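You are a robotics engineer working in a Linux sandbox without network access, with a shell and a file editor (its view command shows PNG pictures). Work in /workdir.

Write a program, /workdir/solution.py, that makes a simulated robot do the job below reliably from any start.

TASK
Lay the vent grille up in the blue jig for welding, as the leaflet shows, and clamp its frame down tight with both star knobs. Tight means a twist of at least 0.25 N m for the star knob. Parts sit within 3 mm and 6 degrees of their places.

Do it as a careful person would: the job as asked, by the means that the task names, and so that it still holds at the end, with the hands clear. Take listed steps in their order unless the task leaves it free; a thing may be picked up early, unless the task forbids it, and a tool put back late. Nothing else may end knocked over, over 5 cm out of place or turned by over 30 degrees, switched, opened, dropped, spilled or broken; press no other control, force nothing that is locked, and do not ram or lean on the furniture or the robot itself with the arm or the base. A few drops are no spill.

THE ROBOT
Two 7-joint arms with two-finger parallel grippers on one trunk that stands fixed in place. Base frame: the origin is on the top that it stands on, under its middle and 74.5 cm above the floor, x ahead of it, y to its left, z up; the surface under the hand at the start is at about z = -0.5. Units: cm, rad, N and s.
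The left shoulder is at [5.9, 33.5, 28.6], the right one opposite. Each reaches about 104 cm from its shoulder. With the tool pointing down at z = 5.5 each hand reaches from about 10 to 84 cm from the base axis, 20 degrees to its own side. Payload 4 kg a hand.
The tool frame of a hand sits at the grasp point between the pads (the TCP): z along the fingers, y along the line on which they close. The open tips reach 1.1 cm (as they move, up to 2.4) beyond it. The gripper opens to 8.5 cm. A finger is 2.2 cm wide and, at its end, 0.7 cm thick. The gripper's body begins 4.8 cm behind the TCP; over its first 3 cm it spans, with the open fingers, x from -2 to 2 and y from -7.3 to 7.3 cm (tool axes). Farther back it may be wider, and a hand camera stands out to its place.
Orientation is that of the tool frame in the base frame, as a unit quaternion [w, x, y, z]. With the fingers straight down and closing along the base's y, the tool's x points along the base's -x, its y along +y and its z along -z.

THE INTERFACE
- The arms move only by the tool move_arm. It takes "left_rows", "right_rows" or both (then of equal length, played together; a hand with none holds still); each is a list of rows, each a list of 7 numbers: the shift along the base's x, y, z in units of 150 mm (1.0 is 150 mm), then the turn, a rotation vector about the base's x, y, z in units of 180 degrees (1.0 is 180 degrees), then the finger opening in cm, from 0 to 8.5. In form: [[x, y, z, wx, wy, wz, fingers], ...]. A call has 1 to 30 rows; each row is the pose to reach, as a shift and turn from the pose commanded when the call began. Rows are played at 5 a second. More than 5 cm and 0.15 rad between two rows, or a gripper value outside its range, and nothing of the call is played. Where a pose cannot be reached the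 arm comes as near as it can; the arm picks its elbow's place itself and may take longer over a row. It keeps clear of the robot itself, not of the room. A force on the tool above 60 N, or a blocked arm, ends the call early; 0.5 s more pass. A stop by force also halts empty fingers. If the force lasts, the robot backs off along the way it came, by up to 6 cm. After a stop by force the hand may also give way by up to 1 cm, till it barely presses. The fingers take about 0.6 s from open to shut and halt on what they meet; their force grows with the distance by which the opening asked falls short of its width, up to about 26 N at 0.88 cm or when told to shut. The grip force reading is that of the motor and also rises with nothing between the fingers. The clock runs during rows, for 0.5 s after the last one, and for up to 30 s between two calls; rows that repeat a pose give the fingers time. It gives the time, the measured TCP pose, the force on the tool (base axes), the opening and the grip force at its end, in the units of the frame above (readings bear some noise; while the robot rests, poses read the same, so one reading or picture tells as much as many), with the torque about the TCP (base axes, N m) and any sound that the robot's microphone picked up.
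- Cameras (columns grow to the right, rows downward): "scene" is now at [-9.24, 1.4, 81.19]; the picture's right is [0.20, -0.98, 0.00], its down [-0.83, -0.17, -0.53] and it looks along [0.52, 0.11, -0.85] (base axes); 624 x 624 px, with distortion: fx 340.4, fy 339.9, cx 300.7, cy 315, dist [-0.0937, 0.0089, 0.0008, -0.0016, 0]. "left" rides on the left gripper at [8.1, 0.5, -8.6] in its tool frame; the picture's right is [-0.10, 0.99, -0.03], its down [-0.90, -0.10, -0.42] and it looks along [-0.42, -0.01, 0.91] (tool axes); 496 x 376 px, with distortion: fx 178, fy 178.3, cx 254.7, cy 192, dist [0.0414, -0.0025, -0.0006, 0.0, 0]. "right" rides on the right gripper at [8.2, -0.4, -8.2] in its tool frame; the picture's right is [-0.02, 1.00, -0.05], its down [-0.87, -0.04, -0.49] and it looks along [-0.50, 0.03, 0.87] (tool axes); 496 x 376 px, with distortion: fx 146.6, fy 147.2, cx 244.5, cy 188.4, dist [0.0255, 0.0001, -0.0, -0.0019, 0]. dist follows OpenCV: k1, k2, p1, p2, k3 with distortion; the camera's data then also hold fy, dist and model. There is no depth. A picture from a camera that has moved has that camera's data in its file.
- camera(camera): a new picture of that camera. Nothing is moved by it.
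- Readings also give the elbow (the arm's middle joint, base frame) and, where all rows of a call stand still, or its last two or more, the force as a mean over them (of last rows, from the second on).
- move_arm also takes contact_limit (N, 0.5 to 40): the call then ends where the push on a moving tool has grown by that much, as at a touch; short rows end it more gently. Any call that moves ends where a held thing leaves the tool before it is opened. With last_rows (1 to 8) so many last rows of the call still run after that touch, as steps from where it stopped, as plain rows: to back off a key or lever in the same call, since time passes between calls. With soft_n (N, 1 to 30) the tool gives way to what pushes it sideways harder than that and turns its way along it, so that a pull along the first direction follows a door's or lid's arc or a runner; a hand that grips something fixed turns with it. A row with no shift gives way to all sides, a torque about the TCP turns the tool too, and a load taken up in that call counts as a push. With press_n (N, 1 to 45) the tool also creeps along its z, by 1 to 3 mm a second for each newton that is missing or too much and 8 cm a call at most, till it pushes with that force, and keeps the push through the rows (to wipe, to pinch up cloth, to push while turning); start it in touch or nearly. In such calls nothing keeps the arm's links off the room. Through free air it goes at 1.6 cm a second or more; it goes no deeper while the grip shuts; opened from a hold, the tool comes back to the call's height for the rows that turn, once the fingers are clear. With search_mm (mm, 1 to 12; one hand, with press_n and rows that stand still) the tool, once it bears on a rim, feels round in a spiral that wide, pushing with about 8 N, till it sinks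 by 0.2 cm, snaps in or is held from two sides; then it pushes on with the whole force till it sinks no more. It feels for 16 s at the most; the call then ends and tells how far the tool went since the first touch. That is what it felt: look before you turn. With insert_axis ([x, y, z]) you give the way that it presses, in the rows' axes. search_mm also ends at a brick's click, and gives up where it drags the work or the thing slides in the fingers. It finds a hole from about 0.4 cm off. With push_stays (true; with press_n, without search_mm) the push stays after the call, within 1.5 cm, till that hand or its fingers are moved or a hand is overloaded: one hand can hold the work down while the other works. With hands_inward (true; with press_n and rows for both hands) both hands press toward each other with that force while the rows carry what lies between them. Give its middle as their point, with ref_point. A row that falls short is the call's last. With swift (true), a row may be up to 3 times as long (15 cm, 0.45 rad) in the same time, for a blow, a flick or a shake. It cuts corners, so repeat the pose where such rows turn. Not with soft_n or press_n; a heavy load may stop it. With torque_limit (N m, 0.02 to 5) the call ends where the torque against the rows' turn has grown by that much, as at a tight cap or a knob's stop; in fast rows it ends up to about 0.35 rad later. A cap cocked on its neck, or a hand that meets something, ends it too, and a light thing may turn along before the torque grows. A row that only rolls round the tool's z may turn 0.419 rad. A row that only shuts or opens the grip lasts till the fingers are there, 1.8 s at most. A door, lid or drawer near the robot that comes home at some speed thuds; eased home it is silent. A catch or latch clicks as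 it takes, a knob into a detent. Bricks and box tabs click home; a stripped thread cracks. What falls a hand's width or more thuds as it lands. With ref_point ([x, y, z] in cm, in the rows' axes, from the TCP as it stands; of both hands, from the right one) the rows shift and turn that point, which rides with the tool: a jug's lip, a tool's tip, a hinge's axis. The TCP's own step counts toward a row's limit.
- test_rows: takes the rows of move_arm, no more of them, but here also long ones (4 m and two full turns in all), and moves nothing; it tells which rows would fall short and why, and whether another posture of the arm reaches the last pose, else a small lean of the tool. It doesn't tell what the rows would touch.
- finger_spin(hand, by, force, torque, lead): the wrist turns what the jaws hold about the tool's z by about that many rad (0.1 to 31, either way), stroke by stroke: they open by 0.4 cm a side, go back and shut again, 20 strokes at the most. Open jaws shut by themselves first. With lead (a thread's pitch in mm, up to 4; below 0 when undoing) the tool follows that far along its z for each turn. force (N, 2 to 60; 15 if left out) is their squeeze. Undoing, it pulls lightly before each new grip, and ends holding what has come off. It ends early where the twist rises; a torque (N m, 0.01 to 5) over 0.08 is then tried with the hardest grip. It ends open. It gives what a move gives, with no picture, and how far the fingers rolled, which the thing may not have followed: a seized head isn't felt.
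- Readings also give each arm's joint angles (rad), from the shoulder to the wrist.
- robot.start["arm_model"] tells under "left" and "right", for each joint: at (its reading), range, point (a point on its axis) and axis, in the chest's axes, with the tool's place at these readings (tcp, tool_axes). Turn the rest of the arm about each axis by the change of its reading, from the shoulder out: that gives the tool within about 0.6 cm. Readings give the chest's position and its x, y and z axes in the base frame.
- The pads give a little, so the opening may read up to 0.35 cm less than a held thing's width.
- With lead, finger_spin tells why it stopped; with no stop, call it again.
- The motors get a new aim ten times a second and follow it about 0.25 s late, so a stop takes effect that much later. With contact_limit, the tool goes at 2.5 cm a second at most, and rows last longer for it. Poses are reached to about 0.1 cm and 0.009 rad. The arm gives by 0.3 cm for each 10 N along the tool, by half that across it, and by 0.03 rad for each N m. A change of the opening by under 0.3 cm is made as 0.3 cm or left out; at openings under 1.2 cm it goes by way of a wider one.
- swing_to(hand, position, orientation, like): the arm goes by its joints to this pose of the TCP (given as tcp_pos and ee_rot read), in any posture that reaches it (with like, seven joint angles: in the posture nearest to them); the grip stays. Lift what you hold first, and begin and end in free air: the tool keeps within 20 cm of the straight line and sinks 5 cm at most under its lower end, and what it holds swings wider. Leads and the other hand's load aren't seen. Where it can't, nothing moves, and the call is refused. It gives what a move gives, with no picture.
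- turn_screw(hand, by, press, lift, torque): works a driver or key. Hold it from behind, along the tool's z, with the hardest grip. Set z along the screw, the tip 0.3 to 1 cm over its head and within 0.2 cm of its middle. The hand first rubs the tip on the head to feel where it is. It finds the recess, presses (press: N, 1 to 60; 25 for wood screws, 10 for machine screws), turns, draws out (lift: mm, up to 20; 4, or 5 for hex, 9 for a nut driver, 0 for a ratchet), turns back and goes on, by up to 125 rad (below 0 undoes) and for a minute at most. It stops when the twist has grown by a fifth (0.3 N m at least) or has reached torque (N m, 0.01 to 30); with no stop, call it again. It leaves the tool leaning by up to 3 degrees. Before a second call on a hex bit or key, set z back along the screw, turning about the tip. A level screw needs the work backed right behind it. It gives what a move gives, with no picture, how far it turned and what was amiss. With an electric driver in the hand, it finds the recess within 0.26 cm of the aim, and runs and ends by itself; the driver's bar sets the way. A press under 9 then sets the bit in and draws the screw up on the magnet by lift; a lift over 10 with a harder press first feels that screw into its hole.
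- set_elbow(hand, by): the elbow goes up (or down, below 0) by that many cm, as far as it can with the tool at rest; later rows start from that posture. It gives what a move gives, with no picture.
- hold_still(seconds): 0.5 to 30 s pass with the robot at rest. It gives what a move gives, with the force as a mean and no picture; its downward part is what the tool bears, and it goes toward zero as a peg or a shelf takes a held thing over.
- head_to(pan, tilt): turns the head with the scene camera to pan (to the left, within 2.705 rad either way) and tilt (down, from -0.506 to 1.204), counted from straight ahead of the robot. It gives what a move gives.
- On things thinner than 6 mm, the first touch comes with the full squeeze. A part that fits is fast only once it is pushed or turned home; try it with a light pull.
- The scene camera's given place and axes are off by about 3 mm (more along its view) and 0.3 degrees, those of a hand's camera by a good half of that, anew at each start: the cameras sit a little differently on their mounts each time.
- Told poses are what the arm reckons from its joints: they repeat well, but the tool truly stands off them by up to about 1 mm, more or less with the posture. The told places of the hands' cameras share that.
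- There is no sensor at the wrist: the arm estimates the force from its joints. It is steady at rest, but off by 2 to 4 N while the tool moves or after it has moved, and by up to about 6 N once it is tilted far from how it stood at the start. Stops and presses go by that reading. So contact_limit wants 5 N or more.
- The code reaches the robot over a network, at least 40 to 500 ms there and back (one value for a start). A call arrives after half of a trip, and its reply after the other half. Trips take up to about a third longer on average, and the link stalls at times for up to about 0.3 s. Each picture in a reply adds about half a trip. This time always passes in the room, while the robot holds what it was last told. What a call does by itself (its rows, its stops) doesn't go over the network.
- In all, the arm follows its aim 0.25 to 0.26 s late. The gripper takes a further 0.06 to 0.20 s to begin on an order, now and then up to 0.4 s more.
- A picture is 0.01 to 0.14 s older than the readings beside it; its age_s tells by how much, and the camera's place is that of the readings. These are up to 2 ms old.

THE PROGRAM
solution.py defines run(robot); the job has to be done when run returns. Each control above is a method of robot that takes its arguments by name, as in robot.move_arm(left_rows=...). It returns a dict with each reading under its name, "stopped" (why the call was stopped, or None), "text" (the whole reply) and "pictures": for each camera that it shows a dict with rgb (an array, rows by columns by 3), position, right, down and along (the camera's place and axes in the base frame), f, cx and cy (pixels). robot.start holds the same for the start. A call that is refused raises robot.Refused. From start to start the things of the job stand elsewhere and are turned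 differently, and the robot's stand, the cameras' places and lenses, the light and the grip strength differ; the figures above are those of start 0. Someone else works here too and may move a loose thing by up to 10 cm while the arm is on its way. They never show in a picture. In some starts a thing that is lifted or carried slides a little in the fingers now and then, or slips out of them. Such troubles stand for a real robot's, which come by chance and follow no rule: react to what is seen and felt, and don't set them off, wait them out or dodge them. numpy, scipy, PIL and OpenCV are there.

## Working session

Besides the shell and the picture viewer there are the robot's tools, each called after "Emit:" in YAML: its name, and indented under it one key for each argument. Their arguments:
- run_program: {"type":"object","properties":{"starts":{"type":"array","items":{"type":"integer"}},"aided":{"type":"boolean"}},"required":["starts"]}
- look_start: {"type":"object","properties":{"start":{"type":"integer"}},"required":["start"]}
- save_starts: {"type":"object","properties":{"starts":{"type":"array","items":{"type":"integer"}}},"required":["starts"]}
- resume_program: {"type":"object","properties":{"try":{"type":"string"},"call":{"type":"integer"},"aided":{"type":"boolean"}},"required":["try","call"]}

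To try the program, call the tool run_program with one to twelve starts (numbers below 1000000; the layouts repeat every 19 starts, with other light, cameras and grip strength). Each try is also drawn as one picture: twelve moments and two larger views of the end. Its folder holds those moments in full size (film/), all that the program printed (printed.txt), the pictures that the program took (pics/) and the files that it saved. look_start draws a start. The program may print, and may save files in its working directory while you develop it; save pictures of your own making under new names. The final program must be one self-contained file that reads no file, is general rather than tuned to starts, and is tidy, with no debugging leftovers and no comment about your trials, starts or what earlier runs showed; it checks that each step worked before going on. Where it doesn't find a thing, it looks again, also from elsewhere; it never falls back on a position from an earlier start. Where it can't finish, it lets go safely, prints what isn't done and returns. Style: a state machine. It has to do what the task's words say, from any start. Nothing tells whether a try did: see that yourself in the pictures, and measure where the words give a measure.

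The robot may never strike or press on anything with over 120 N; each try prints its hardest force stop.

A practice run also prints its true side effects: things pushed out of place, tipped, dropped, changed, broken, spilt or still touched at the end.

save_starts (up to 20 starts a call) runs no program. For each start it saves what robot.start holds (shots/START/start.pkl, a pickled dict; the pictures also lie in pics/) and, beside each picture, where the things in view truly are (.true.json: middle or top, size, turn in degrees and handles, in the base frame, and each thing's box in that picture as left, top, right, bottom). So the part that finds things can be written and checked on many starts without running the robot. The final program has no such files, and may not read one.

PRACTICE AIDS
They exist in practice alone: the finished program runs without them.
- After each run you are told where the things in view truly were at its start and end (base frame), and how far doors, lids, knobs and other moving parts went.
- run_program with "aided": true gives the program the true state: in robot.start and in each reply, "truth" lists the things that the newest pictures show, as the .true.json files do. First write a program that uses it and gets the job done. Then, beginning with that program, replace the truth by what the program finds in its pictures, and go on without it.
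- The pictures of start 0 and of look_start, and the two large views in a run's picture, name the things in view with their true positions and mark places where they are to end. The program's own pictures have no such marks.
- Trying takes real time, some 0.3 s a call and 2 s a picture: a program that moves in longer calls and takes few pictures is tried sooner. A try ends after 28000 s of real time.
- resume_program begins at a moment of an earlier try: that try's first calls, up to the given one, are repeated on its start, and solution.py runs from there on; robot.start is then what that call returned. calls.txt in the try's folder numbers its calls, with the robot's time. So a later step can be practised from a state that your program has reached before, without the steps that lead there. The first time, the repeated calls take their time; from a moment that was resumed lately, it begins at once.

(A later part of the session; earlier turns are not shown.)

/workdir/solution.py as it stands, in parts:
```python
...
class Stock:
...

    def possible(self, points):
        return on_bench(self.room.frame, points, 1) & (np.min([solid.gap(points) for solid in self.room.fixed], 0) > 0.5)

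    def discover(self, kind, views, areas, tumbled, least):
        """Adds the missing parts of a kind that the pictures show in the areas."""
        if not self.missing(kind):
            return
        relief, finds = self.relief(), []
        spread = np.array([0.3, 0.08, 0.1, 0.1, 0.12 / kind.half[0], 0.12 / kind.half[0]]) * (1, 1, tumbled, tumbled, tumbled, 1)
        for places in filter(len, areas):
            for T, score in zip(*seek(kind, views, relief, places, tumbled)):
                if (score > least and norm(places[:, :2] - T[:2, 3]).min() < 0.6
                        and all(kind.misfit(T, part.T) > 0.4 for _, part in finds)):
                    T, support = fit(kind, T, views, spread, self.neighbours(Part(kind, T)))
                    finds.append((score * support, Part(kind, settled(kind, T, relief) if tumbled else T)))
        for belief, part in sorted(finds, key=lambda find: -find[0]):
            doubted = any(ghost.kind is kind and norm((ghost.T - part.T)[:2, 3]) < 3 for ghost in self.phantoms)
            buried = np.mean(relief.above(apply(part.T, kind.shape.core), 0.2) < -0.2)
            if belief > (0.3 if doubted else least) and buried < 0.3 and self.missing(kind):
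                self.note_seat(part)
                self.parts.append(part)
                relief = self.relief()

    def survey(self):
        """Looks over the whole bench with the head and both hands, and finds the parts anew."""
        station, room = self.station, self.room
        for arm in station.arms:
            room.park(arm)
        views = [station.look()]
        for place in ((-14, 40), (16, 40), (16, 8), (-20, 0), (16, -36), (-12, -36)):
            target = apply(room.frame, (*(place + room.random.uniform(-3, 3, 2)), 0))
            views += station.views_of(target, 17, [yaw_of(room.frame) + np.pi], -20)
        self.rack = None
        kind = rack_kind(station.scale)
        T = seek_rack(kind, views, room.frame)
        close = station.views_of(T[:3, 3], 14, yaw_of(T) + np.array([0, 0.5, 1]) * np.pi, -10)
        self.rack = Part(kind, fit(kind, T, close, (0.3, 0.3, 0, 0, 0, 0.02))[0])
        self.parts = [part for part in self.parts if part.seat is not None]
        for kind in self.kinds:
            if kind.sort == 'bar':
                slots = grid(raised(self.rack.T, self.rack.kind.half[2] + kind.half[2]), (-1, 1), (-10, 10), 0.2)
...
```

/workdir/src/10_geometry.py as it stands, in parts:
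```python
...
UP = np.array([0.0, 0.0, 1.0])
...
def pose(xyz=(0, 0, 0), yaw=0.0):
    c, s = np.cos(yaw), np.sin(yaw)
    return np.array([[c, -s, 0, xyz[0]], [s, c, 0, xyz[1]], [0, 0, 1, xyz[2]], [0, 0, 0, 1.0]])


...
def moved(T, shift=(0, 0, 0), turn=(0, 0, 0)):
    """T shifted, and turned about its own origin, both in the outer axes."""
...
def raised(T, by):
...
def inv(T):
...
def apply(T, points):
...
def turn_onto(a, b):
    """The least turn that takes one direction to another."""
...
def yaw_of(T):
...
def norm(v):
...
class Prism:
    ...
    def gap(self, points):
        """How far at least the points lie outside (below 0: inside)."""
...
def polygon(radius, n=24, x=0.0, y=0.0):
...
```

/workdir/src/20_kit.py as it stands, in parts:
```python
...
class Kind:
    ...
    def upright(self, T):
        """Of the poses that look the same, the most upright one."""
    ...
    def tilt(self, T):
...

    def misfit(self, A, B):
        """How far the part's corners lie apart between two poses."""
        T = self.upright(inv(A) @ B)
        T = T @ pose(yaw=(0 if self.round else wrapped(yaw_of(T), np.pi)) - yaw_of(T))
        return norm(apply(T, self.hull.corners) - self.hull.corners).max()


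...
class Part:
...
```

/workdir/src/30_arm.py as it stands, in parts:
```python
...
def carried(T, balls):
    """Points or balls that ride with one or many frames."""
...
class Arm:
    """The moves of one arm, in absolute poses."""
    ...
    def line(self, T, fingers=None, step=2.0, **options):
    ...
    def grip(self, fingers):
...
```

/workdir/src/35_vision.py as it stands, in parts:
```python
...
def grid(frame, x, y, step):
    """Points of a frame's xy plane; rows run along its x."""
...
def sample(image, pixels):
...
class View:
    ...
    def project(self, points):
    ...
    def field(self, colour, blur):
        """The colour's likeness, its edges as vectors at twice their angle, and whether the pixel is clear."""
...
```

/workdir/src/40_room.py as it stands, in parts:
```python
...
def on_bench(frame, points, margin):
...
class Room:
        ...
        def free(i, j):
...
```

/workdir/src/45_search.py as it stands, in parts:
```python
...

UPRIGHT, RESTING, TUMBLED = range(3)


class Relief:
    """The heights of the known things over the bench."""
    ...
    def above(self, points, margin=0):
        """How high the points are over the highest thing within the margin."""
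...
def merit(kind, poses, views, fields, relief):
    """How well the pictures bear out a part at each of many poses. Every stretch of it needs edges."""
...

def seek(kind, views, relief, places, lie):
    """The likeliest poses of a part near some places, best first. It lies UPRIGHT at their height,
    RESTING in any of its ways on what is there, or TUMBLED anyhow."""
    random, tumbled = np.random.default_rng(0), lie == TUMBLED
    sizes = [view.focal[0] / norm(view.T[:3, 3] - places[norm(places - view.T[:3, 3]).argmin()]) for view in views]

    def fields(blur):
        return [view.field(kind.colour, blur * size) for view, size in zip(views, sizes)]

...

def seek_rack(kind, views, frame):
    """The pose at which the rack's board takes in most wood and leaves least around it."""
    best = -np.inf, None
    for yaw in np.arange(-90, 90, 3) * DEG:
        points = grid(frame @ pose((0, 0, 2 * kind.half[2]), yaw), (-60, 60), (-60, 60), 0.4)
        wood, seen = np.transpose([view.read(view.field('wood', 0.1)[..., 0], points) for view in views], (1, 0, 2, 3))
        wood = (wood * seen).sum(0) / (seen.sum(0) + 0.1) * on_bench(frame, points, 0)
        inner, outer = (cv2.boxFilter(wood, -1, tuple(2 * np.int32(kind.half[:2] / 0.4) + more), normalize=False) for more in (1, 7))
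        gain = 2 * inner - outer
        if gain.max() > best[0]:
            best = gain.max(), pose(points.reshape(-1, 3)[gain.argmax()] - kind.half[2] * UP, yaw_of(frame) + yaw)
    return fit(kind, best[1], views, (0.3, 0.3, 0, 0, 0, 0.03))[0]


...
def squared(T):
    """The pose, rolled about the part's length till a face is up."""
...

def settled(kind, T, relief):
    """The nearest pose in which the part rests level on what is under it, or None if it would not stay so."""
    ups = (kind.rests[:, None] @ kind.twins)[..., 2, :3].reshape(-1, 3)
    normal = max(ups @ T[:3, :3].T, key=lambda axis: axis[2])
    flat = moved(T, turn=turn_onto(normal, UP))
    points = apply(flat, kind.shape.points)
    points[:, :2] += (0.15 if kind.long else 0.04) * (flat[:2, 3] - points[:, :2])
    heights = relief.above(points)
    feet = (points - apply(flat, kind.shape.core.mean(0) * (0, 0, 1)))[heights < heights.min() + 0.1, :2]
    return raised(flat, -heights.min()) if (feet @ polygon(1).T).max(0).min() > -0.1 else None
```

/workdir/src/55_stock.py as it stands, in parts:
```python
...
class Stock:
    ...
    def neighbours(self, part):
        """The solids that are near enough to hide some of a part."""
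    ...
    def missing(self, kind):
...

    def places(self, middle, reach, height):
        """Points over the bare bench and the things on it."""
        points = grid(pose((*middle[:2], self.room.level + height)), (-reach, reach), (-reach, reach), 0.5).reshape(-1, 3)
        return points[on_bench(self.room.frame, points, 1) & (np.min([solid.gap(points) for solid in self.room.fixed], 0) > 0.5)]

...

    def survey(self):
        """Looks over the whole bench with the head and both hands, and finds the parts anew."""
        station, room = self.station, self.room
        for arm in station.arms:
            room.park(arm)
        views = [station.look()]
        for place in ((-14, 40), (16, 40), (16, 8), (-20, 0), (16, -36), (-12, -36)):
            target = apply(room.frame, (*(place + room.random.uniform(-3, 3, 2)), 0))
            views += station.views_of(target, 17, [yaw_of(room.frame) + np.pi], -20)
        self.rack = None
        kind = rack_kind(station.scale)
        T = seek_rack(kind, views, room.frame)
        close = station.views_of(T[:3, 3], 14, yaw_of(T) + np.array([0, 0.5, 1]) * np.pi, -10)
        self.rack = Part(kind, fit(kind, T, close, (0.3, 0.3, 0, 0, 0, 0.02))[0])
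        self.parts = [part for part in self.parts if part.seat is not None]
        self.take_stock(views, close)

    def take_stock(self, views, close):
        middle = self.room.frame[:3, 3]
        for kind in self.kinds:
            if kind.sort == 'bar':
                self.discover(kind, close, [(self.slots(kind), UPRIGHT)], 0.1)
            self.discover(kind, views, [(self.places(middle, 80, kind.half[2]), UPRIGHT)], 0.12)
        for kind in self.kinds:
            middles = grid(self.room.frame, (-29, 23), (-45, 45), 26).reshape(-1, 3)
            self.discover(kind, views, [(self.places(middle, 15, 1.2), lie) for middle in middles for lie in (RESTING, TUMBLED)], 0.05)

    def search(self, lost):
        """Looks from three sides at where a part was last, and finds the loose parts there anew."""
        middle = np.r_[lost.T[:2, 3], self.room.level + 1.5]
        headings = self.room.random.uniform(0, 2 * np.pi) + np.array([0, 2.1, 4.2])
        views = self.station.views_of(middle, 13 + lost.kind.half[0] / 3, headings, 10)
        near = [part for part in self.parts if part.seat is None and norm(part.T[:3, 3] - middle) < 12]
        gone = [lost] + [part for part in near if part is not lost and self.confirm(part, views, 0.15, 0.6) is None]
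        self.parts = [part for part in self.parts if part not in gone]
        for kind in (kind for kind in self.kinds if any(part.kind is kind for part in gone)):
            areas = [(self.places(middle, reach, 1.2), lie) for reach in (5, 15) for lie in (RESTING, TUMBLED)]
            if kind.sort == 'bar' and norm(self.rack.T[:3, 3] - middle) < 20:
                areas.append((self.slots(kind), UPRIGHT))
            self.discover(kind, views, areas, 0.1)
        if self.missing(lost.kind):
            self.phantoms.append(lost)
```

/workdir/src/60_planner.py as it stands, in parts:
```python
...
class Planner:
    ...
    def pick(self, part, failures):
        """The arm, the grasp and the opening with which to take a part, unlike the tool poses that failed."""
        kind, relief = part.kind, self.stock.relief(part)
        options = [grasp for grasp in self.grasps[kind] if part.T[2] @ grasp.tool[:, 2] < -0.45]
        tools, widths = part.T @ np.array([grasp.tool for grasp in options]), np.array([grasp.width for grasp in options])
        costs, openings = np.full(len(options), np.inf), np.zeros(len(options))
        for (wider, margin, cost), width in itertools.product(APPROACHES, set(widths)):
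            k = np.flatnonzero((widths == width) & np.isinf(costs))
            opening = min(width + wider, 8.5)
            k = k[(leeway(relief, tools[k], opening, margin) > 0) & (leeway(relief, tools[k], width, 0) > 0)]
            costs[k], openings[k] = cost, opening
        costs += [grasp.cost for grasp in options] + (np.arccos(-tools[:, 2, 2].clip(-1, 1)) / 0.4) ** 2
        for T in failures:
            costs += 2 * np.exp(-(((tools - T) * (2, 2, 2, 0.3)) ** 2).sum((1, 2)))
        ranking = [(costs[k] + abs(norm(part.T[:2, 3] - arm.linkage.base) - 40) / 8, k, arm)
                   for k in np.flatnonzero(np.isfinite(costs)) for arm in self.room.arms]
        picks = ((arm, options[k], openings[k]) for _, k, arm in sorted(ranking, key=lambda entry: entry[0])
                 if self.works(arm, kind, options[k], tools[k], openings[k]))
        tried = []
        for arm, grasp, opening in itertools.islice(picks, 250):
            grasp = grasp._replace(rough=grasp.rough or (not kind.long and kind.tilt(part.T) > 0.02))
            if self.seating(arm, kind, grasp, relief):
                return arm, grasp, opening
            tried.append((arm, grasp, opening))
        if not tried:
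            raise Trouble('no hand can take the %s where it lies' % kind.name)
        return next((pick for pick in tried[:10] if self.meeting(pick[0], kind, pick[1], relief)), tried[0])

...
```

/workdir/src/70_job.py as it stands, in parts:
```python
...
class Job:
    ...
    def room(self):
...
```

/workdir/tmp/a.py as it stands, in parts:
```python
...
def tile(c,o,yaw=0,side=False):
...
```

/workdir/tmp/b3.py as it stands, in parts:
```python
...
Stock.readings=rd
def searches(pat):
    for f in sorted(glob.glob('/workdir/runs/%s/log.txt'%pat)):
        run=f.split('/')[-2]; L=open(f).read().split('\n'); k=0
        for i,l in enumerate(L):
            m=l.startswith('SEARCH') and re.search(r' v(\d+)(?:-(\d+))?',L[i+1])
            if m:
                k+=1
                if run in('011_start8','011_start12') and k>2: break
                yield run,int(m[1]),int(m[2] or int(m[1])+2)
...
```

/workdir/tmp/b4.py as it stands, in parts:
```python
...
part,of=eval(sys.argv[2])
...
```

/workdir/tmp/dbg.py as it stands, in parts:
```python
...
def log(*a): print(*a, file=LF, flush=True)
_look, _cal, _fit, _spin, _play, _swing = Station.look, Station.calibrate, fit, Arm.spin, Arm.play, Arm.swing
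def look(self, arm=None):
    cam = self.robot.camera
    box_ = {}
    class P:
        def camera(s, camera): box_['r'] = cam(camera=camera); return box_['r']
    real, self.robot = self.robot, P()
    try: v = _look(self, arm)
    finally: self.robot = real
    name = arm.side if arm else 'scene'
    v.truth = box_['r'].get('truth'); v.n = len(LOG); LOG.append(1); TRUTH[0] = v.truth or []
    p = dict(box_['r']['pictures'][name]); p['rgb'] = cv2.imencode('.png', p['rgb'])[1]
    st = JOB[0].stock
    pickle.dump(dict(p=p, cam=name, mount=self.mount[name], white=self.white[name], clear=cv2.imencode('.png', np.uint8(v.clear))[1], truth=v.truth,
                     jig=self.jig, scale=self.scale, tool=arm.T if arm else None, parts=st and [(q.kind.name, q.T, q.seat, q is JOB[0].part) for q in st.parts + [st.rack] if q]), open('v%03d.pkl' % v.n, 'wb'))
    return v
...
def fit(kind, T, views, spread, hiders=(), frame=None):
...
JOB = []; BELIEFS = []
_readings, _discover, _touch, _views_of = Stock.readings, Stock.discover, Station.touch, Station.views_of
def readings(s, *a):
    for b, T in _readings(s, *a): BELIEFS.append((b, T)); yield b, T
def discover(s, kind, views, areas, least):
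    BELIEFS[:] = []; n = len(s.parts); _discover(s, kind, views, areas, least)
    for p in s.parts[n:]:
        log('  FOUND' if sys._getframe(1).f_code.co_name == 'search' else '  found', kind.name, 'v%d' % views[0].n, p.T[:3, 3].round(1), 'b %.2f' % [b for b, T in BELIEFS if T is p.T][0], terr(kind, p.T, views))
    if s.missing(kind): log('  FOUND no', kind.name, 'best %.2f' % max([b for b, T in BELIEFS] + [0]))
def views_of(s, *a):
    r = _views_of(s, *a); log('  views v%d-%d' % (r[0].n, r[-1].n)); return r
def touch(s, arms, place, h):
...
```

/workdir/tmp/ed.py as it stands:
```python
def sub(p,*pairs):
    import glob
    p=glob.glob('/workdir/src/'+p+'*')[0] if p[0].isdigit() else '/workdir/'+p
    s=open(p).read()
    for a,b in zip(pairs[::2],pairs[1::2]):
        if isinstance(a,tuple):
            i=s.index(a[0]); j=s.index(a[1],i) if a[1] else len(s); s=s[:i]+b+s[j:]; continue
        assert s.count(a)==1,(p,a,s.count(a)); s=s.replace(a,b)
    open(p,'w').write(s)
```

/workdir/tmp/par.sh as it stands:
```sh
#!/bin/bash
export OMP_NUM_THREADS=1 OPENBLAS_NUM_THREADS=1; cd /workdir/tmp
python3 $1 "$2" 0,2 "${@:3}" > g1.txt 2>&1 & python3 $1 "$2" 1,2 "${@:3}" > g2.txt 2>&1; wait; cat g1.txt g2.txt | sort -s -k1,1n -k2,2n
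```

View /workdir/tmp/o.png

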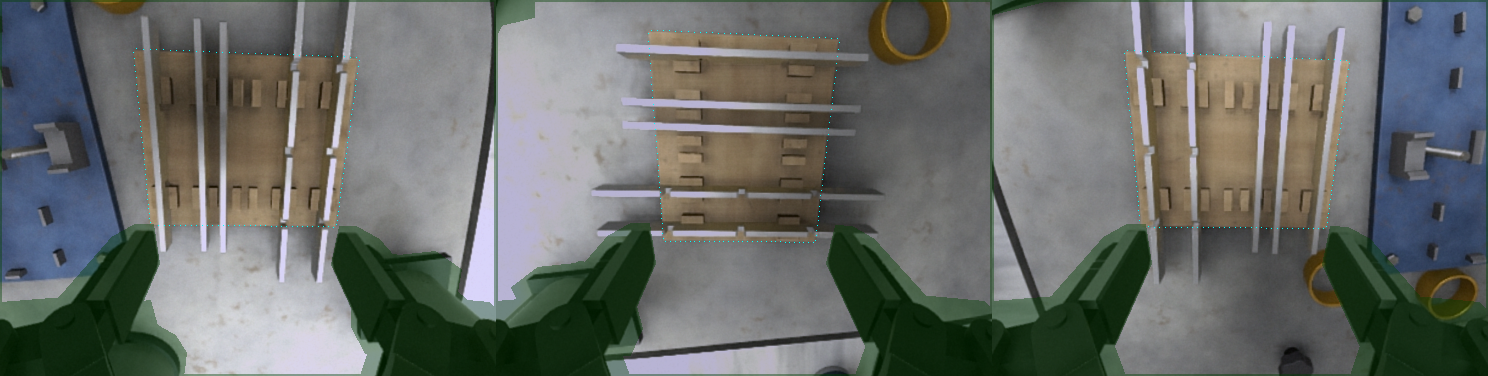

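```bash
cd /workdir/tmp && python3 - <<'E'
from ed import sub
sub('45',('def seek(kind','def seek_rack'),'''def blurred(kind, views, poses, blur):
    """The views' fields, blurred by so many cm where the poses are."""
    return [view.field(kind.colour, blur * view.focal[0] / norm(poses[:, :3, 3] - view.T[:3, 3]).min()) for view in views]


def strewn(kind, views, places, count):
    """Level poses at random among the places, most of them where the pictures show the part's colour."""
    poses, random = np.array([pose(place) for place in places]), np.random.default_rng(0)
    fields = blurred(kind, views, poses, 0.3 + kind.half[1] / 4)
    seen = np.array([sample(field, view.project(places)) for view, field in zip(views, fields)])
    odds = ((seen[..., 0] * seen[..., 3]).sum(0) / (seen[..., 3].sum(0) + 0.1)) ** 3 + 1e-9
    return random.choice(poses, count, p=odds / odds.sum()) @ [pose(yaw=yaw) for yaw in random.uniform(0, 2 * np.pi, count)]


def tossed(kind, poses):
    """The poses, tipped and rolled at random."""
    shares, turns = np.random.default_rng(0).uniform(-1, 1, (len(poses), 3)) ** (3, 1, 1), np.tile(np.eye(4), (len(poses), 1, 1))
    turns[:, :3, :3] = Rotation.from_euler('YXZ', shares * (min(4 / kind.half[0], 0.8), np.pi, np.pi * kind.round)).as_matrix()
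    return poses @ turns


def dropped(kind, poses, relief):
    """The poses, lowered or lifted till the part touches what is under it."""
    poses = poses.copy()
    poses[:, 2, 3] -= relief.above(carried(poses, kind.shape.points[kind.shape.few])).min(1)
    return poses


def seek(kind, views, relief, poses, tumbled):
    """Breeds the likeliest poses of a part from many rough ones, best first. Unless tumbled, they keep their height and tilt."""
    random = np.random.default_rng(0)
    steps = np.r_[1 + kind.half[0] / 6, 1, 1, 1 / np.sqrt((kind.half ** 2).sum() - kind.half ** 2)]
    steps *= (1, 1, tumbled, tumbled, tumbled, 1)
    scores = merit(kind, poses, views, blurred(kind, views, poses, 0.6), relief)
    for keep, brood, blur in ((400, 6, 0.5), (150, 12, 0.25), (50, 20, 0.12), (20, 30, 0.06)):
        poses = poses[np.argsort(-scores)[:1500]]
        beside = np.tril(norm(poses[:, None, :2, 3] - poses[:, :2, 3]) < 1.5, -1)
        alike = beside & (poses[:, :3, 2] @ poses[:, :3, 2].T > 0.9)
        poses = poses[(alike.sum(1) < keep / 14) & (beside.sum(1) < keep / 4)][:keep]
        fields = blurred(kind, views, poses, blur)
        for _ in range(6 if tumbled else 2):
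            change = random.normal(size=(len(poses), brood, 6)) * (random.random((len(poses), brood, 6)) < 0.6)
            change *= steps * (blur + 0.05) * np.linspace(0, 3, brood)[:, None]
            moves = np.tile(np.eye(4), (len(poses), brood, 1, 1))
            moves[..., :3, :3] = Rotation.from_rotvec(change[..., 3:].reshape(-1, 3)).as_matrix().reshape(-1, brood, 3, 3)
            moves[..., :3, 3] = change[..., :3]
            frames = np.array([[pose(T[:3, 3], yaw_of(T))] for T in poses])
            young = frames @ moves @ (inv(frames) @ poses[:, None])
            scores = merit(kind, young.reshape(-1, 4, 4), views, fields, relief).reshape(-1, brood)
            poses, scores = young[np.arange(len(young)), scores.argmax(1)], scores.max(1)
    return poses[np.argsort(-scores)[:np.sum(scores > 0.1)]]


''',"UPRIGHT, RESTING, TUMBLED = range(3)\n\n\n","")
sub('55',('    def places','    def survey'),'''    def possible(self, points):
        return on_bench(self.room.frame, points, 1) & (np.min([solid.gap(points) for solid in self.room.fixed], 0) > 0.5)

    def places(self, middle, reach, height):
        """Points round a middle at which a part may lie."""
        points = grid(pose((*middle[:2], self.room.level + height)), (-reach, reach), (-reach, reach), 0.5).reshape(-1, 3)
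        return np.vstack([points[len(points) // 2], points[self.possible(points)]])

    def readings(self, kind, views, poses, tumbled, count):
        """Fits the first few of the poses that differ, and gives each with how far it is to be believed.
        The more plainly a part would lie, the sooner that is believed."""
        relief, fields = self.relief(), [view.field(kind.colour, 1.0) for view in views]
        spread = np.array([0.3, 0.1, 0.15, 0.1, 0.12 / kind.half[0], 0.12 / kind.half[0]])

        def weighed(T, free, prior):
            T, support = fit(kind, T, views, spread * free, self.neighbours(Part(kind, T)))
            return prior * support ** 2 * merit(kind, T[None], views, fields, relief)[0], kind.upright(T)

        guesses = []
        for T in poses:
            if len(guesses) < count and self.possible(T[:3, 3]) and all(kind.misfit(T, other) > 0.5 for other in guesses):
                guesses.append(T)
        for T in guesses:
            if tumbled:
                belief, T = weighed(T, 1, 0.45 if kind.long else 0.7)
                yield belief, T
            if tumbled and not kind.round:
                belief, T = weighed(squared(T), (1, 2, 2, 0, 1, 1), 0.75)
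                yield belief, T
            if tumbled or relief.above(apply(T, kind.shape.points)).min() > 0.2:
                T = settled(kind, T, relief)
            if T is not None:
                yield weighed(T, (1, 1, 0, 0, 0, 1), 1.0 if kind.tilt(T) < 3 else 0.7)

    def in_rack(self, kind, views):
        """Readings of a bar that stands in the rack."""
        if kind.sort == 'bar':
            places = grid(raised(self.rack.T, self.rack.kind.half[2] + kind.half[2]), (-1, 1), (-10, 10), 0.2)
            poses = np.array([pose(place, yaw_of(self.rack.T)) for place in places.reshape(-1, 3)])
            scores = merit(kind, poses, views, blurred(kind, views, poses, 0.12), self.relief()).reshape(places.shape[:2])
            peaks = np.flatnonzero(scores == ndimage.maximum_filter(scores, (5, 11)))
            yield from self.readings(kind, views, poses[peaks[np.argsort(-scores.ravel()[peaks])]], False, 14)

    def standing(self, kind, views):
        """Readings of a part that stands upright anywhere on the bench."""
        poses = strewn(kind, views, self.places(self.room.frame[:3, 3], 80, kind.half[2]), 5000)
        yield from self.readings(kind, views, seek(kind, views, self.relief(), poses, False), False, 12)

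    def fallen(self, kind, views, areas):
        """Readings of a part that lies anyhow, within reach of some middles."""
        relief = self.relief()
        for middle, reach in areas:
            poses = strewn(kind, views, self.places(middle, reach, 1.2), 12000)
            for rough, tumbled in [(poses[:4000] @ rest, False) for rest in kind.rests] + [(tossed(kind, poses), True)]:
                yield from self.readings(kind, views, seek(kind, views, relief, dropped(kind, rough, relief), tumbled), tumbled, 4)

    def discover(self, kind, readings, least):
        """Adds the missing parts of a kind, by the best of the readings."""
        if not self.missing(kind):
            return
        relief = self.relief()
        for belief, T in sorted(readings, key=lambda reading: -reading[0]):
            doubts = sum(ghost.kind is kind and norm((ghost.T - T)[:2, 3]) < 3 for ghost in self.phantoms)
            buried = np.mean(relief.above(apply(T, kind.shape.core), 0.2) < -0.2)
            known = any(part.kind is kind and kind.misfit(part.T, T) < 1.2 for part in self.parts)
            if belief > min(least + 0.06 * doubts, 0.2) and buried < 0.35 and not known and self.missing(kind):
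                self.parts.append(Part(kind, T))
                relief = self.relief()

''',('    def take_stock','    def search'),'''    def take_stock(self, views, close):
        for kind in self.kinds:
            self.discover(kind, self.in_rack(kind, close), 0.1)
        for kind in self.kinds:
            self.discover(kind, self.standing(kind, views), 0.12)
        areas = [(middle, 15) for middle in grid(self.room.frame, (-29, 23), (-45, 45), 26).reshape(-1, 3)]
        for kind in self.kinds:
            self.discover(kind, self.fallen(kind, views, areas), 0.05)

''',("            areas = [(self.places(middle, reach","        if self.missing(lost"),'''            self.discover(kind, [*self.in_rack(kind, views), *self.fallen(kind, views, [(middle, 5), (middle, 15)])], 0.1)
''')
sub('tmp/dbg.py',"def readings(s, *a):\n","def readings(s, *a):\n    TRUTH[0] = a[1]\n","def discover(s, kind, views, areas, least):","def discover(s, kind, rd, least):","    BELIEFS[:] = []; n = len(s.parts); _discover(s, kind, views, areas, least)","    n = len(s.parts); _discover(s, kind, rd, least); views = TRUTH[0]",
"for b, T in BELIEFS] + [0]))\n","for b, T in BELIEFS] + [0]))\n    BELIEFS[:] = []\n","; TRUTH[0] = v.truth or []","")
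E
./par.sh b3.py '011_start1[28]' "[(12,67),(12,59),(18,71),(18,182),(18,188),(18,164)]"; time ./par.sh b4.py '011_start*'
```

```text
12 59  short bar b0.30/0.10 [0.0, -0.0, 0.0] yaw0 tilt 0/0 18s
12 67  short bar b0.21/0.10 [-0.1, -0.1, 0.2] yaw0 tilt 10/0 17s
18 71  short bar b0.29/0.29 [6.3, -24.5, 0.4] yaw-21 tilt 57/0 20s
18 164  knob b0.36/0.02 [-0.0, -0.0, -0.1] yaw0 tilt 57/57 10s
18 182  knob b0.16/0.00 [-0.7, 1.2, -0.0] yaw-0 tilt 90/90 10s
18 188  knob b0.34/0.00 [-0.0, -0.0, -0.0] yaw-1 tilt 90/90 9s
0 lb0.41 lb0.28 sb0.51 sb0.43 sb0.20 lt0.48 lt0.42 st0.47 st0.45 r0.45 r0.43 r0.39 r0.27 c0.42 c0.30 k0.34!39.1 k0.32 17 18s
8 lb0.36 lb0.30 sb0.47 sb0.35 sb0.24 lt0.42 lt0.40 st0.53 st0.46 r0.46 r0.44 r0.42 r0.38 c0.48 c0.48 k0.31!21.4 k0.29 17 17s
9 lb0.26 lb0.18 sb0.32!0.4 sb0.31 sb0.21 lt0.47 lt0.37 st0.57 st0.48 r0.62 r0.49 r0.43 r0.41 c0.67 c0.53 k0.42 k0.38 17 18s
10 lb0.27 lb0.18 sb0.63 sb0.36 sb0.22 lt0.44 lt0.40 st0.54 st0.46 r0.50 r0.33 r0.23 c0.57 c0.48 k0.32 k0.27 r0.14 17 71s
12 lb0.29 lb0.20 sb0.45 sb0.32 sb0.23 lt0.47 lt0.44 st0.54 st0.38 r0.35 r0.29 r0.28 r0.28 c0.48 c0.47 k0.35!56.4 k0.30 17 18s
16 lb0.31 lb0.23 sb0.48 sb0.35 sb0.30 lt0.26 lt0.24 st0.48 st0.37 r0.48 r0.41 r0.38 r0.15!0.4 c0.46 c0.41 k0.33 k0.18!56.0 17 97s
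18 lb0.34 lb0.31 sb0.47 sb0.37 sb0.29 lt0.38 lt0.37 st0.54 st0.52 r0.39 r0.36 r0.33 r0.22 c0.43 c0.43 k0.39 k0.39!46.8 17 21s
real	3m7.236s
user	4m14.194s
sys	0m8.905s
```

```bash
cd /workdir/tmp && python3 - <<'E'
from ed import sub
sub('45',('def settled(',None),'''def stays(kind, T, relief, slack):
    """Whether the part's weight comes down between the places where it is within slack of touching something."""
    points = apply(T, kind.shape.points)
    feet = (points - apply(T, kind.shape.core.mean(0) * UP))[relief.above(points, slack / 2) < slack, :2]
    return len(feet) > 0 and (feet @ polygon(1).T).max(0).min() > -slack


def settled(kind, T, relief):
    """The nearest pose in which the part rests level on what is under it."""
    ups = (kind.rests[:, None] @ kind.twins)[..., 2, :3].reshape(-1, 3)
    T = moved(T, turn=turn_onto(max(ups @ T[:3, :3].T, key=lambda up: up[2]), UP))
    points = apply(T, kind.shape.points)
    points[:, :2] += (0.15 if kind.long else 0.04) * (T[:2, 3] - points[:, :2])
    return raised(T, -relief.above(points).min())
''',"    scores = merit(kind, poses, views, blurred(kind, views, poses, 0.6), relief)\n    for keep, brood, blur in ((400, 6, 0.5), (150, 12, 0.25),","    coarse = min(0.5, kind.half[0] / 7)\n    scores = merit(kind, poses, views, blurred(kind, views, poses, coarse + 0.1), relief)\n    for keep, brood, blur in ((400, 6, coarse), (150, 12, 0.22),")
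sub('55',"            return prior * support","            prior *= 1.0 if stays(kind, T, relief, 0.8 if free[2] else 0.2) else 0.4\n            return prior * support",
"weighed(T, 1, 0.45","weighed(T, (1, 1, 1, 1, 1, 1), 0.45",
"            if T is not None:\n                yield weighed(T, (1, 1, 0","            yield weighed(T, (1, 1, 0",
"            self.discover(kind, [*self.in_rack(kind, views), *self.fallen(kind, views, [(middle, 5), (middle, 15)])], 0.1)\n",
'''            last = [settled(kind, part.T, self.relief()) for part in gone if part.kind is kind]
            unmoved = [(1.3 * belief, T) for belief, T in self.readings(kind, views, last, False, 4)]
            self.discover(kind, [*unmoved, *self.in_rack(kind, views), *self.fallen(kind, views, [(middle, 5), (middle, 15)])], 0.1)
''')
sub('60',"(not kind.long and kind.tilt(part.T) > 0.02))","not kind.rests_at(part.T))")
sub('20',"    def misfit(","    def rests_at(self, T):\n        \"\"\"Whether the part lies level, so that a grasp takes it just as planned.\"\"\"\n        return self.tilt(T) < 0.01 or (self.long and np.abs(T[2, :3]).max() > 0.99995)\n\n    def misfit(")
E
sed -i 's/rests_at/is_level/' ../src/*.py
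./par.sh b3.py '011_start1[028]' "[(12,67),(10,54),(18,71),(18,182),(18,188),(18,170)]"
cat > inj.py <<'E'
_rng = np.random.default_rng(); _done = collections.Counter()
def _sw(self, q, T):
    j = JOB[0]; r = _swing(self, q, T)
    if j.holding and self is j.arm and sys._getframe(2).f_code.co_name == 'aim' and not self.empty:
        k = j.part.kind.name
        if _done[k] < 1 and _rng.random() < 0.45:
            _done[k] += 1; log('  INJECT drop', k, self.T[:3, 3])
            if _rng.random() < 0.7: self.line(moved(self.aim, np.r_[_rng.uniform(0, 3), _rng.uniform(-3, 3), 0], (0, 0, _rng.uniform(-.25, .25))), contact_limit=10)
            self.grip(8.5); self.grip(0)
    return r
Arm.swing = _sw
E
cd /workdir && ./mk.sh src/* tmp/dbg.py && cd tmp && cat fake.py | head -5; timeout 300 python3 p.py "0,9"
```

```text
10 54 long bar NONE 0.05 16s
12 67  short bar b0.20/0.10 [-0.0, 0.1, 0.0] yaw0 tilt 0/0 17s
18 71  short bar b0.24/0.14 [-0.1, -0.0, 0.0] yaw-1 tilt 0/0 19s
18 170  knob b0.39/0.00 [-0.0, -0.0, -0.1] yaw0 tilt 57/57 9s
18 182  knob b0.32/0.00 [-0.0, -0.0, -0.0] yaw-0 tilt 90/90 10s
18 188  knob b0.34/0.01 [-0.0, -0.0, -0.0] yaw-1 tilt 90/90 10s
# kinematic stand-in for the robot, to catch errors offline
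import pickle,sys,json,time
exec(open('/workdir/solution.py').read())
class Fake:
    class Refused(Exception): pass
{'long tube': 26024, 'short tube': 22832, 'long bar': 22732, 'short bar': 19584, 'ring': 6480, 'clamp': 6240, 'knob': 2160}
0 11s long tube:L/10(0s) short tube:L/10(0s) short tube:L/14!>L/10(2s)
9 12s long tube:L/10(0s) long tube:L/20(1s) long bar:R/10(0s) short bar:L/10+0.5!>L(1s) ring:L>R(2s) clamp:L/10!>R/10(1s)
```

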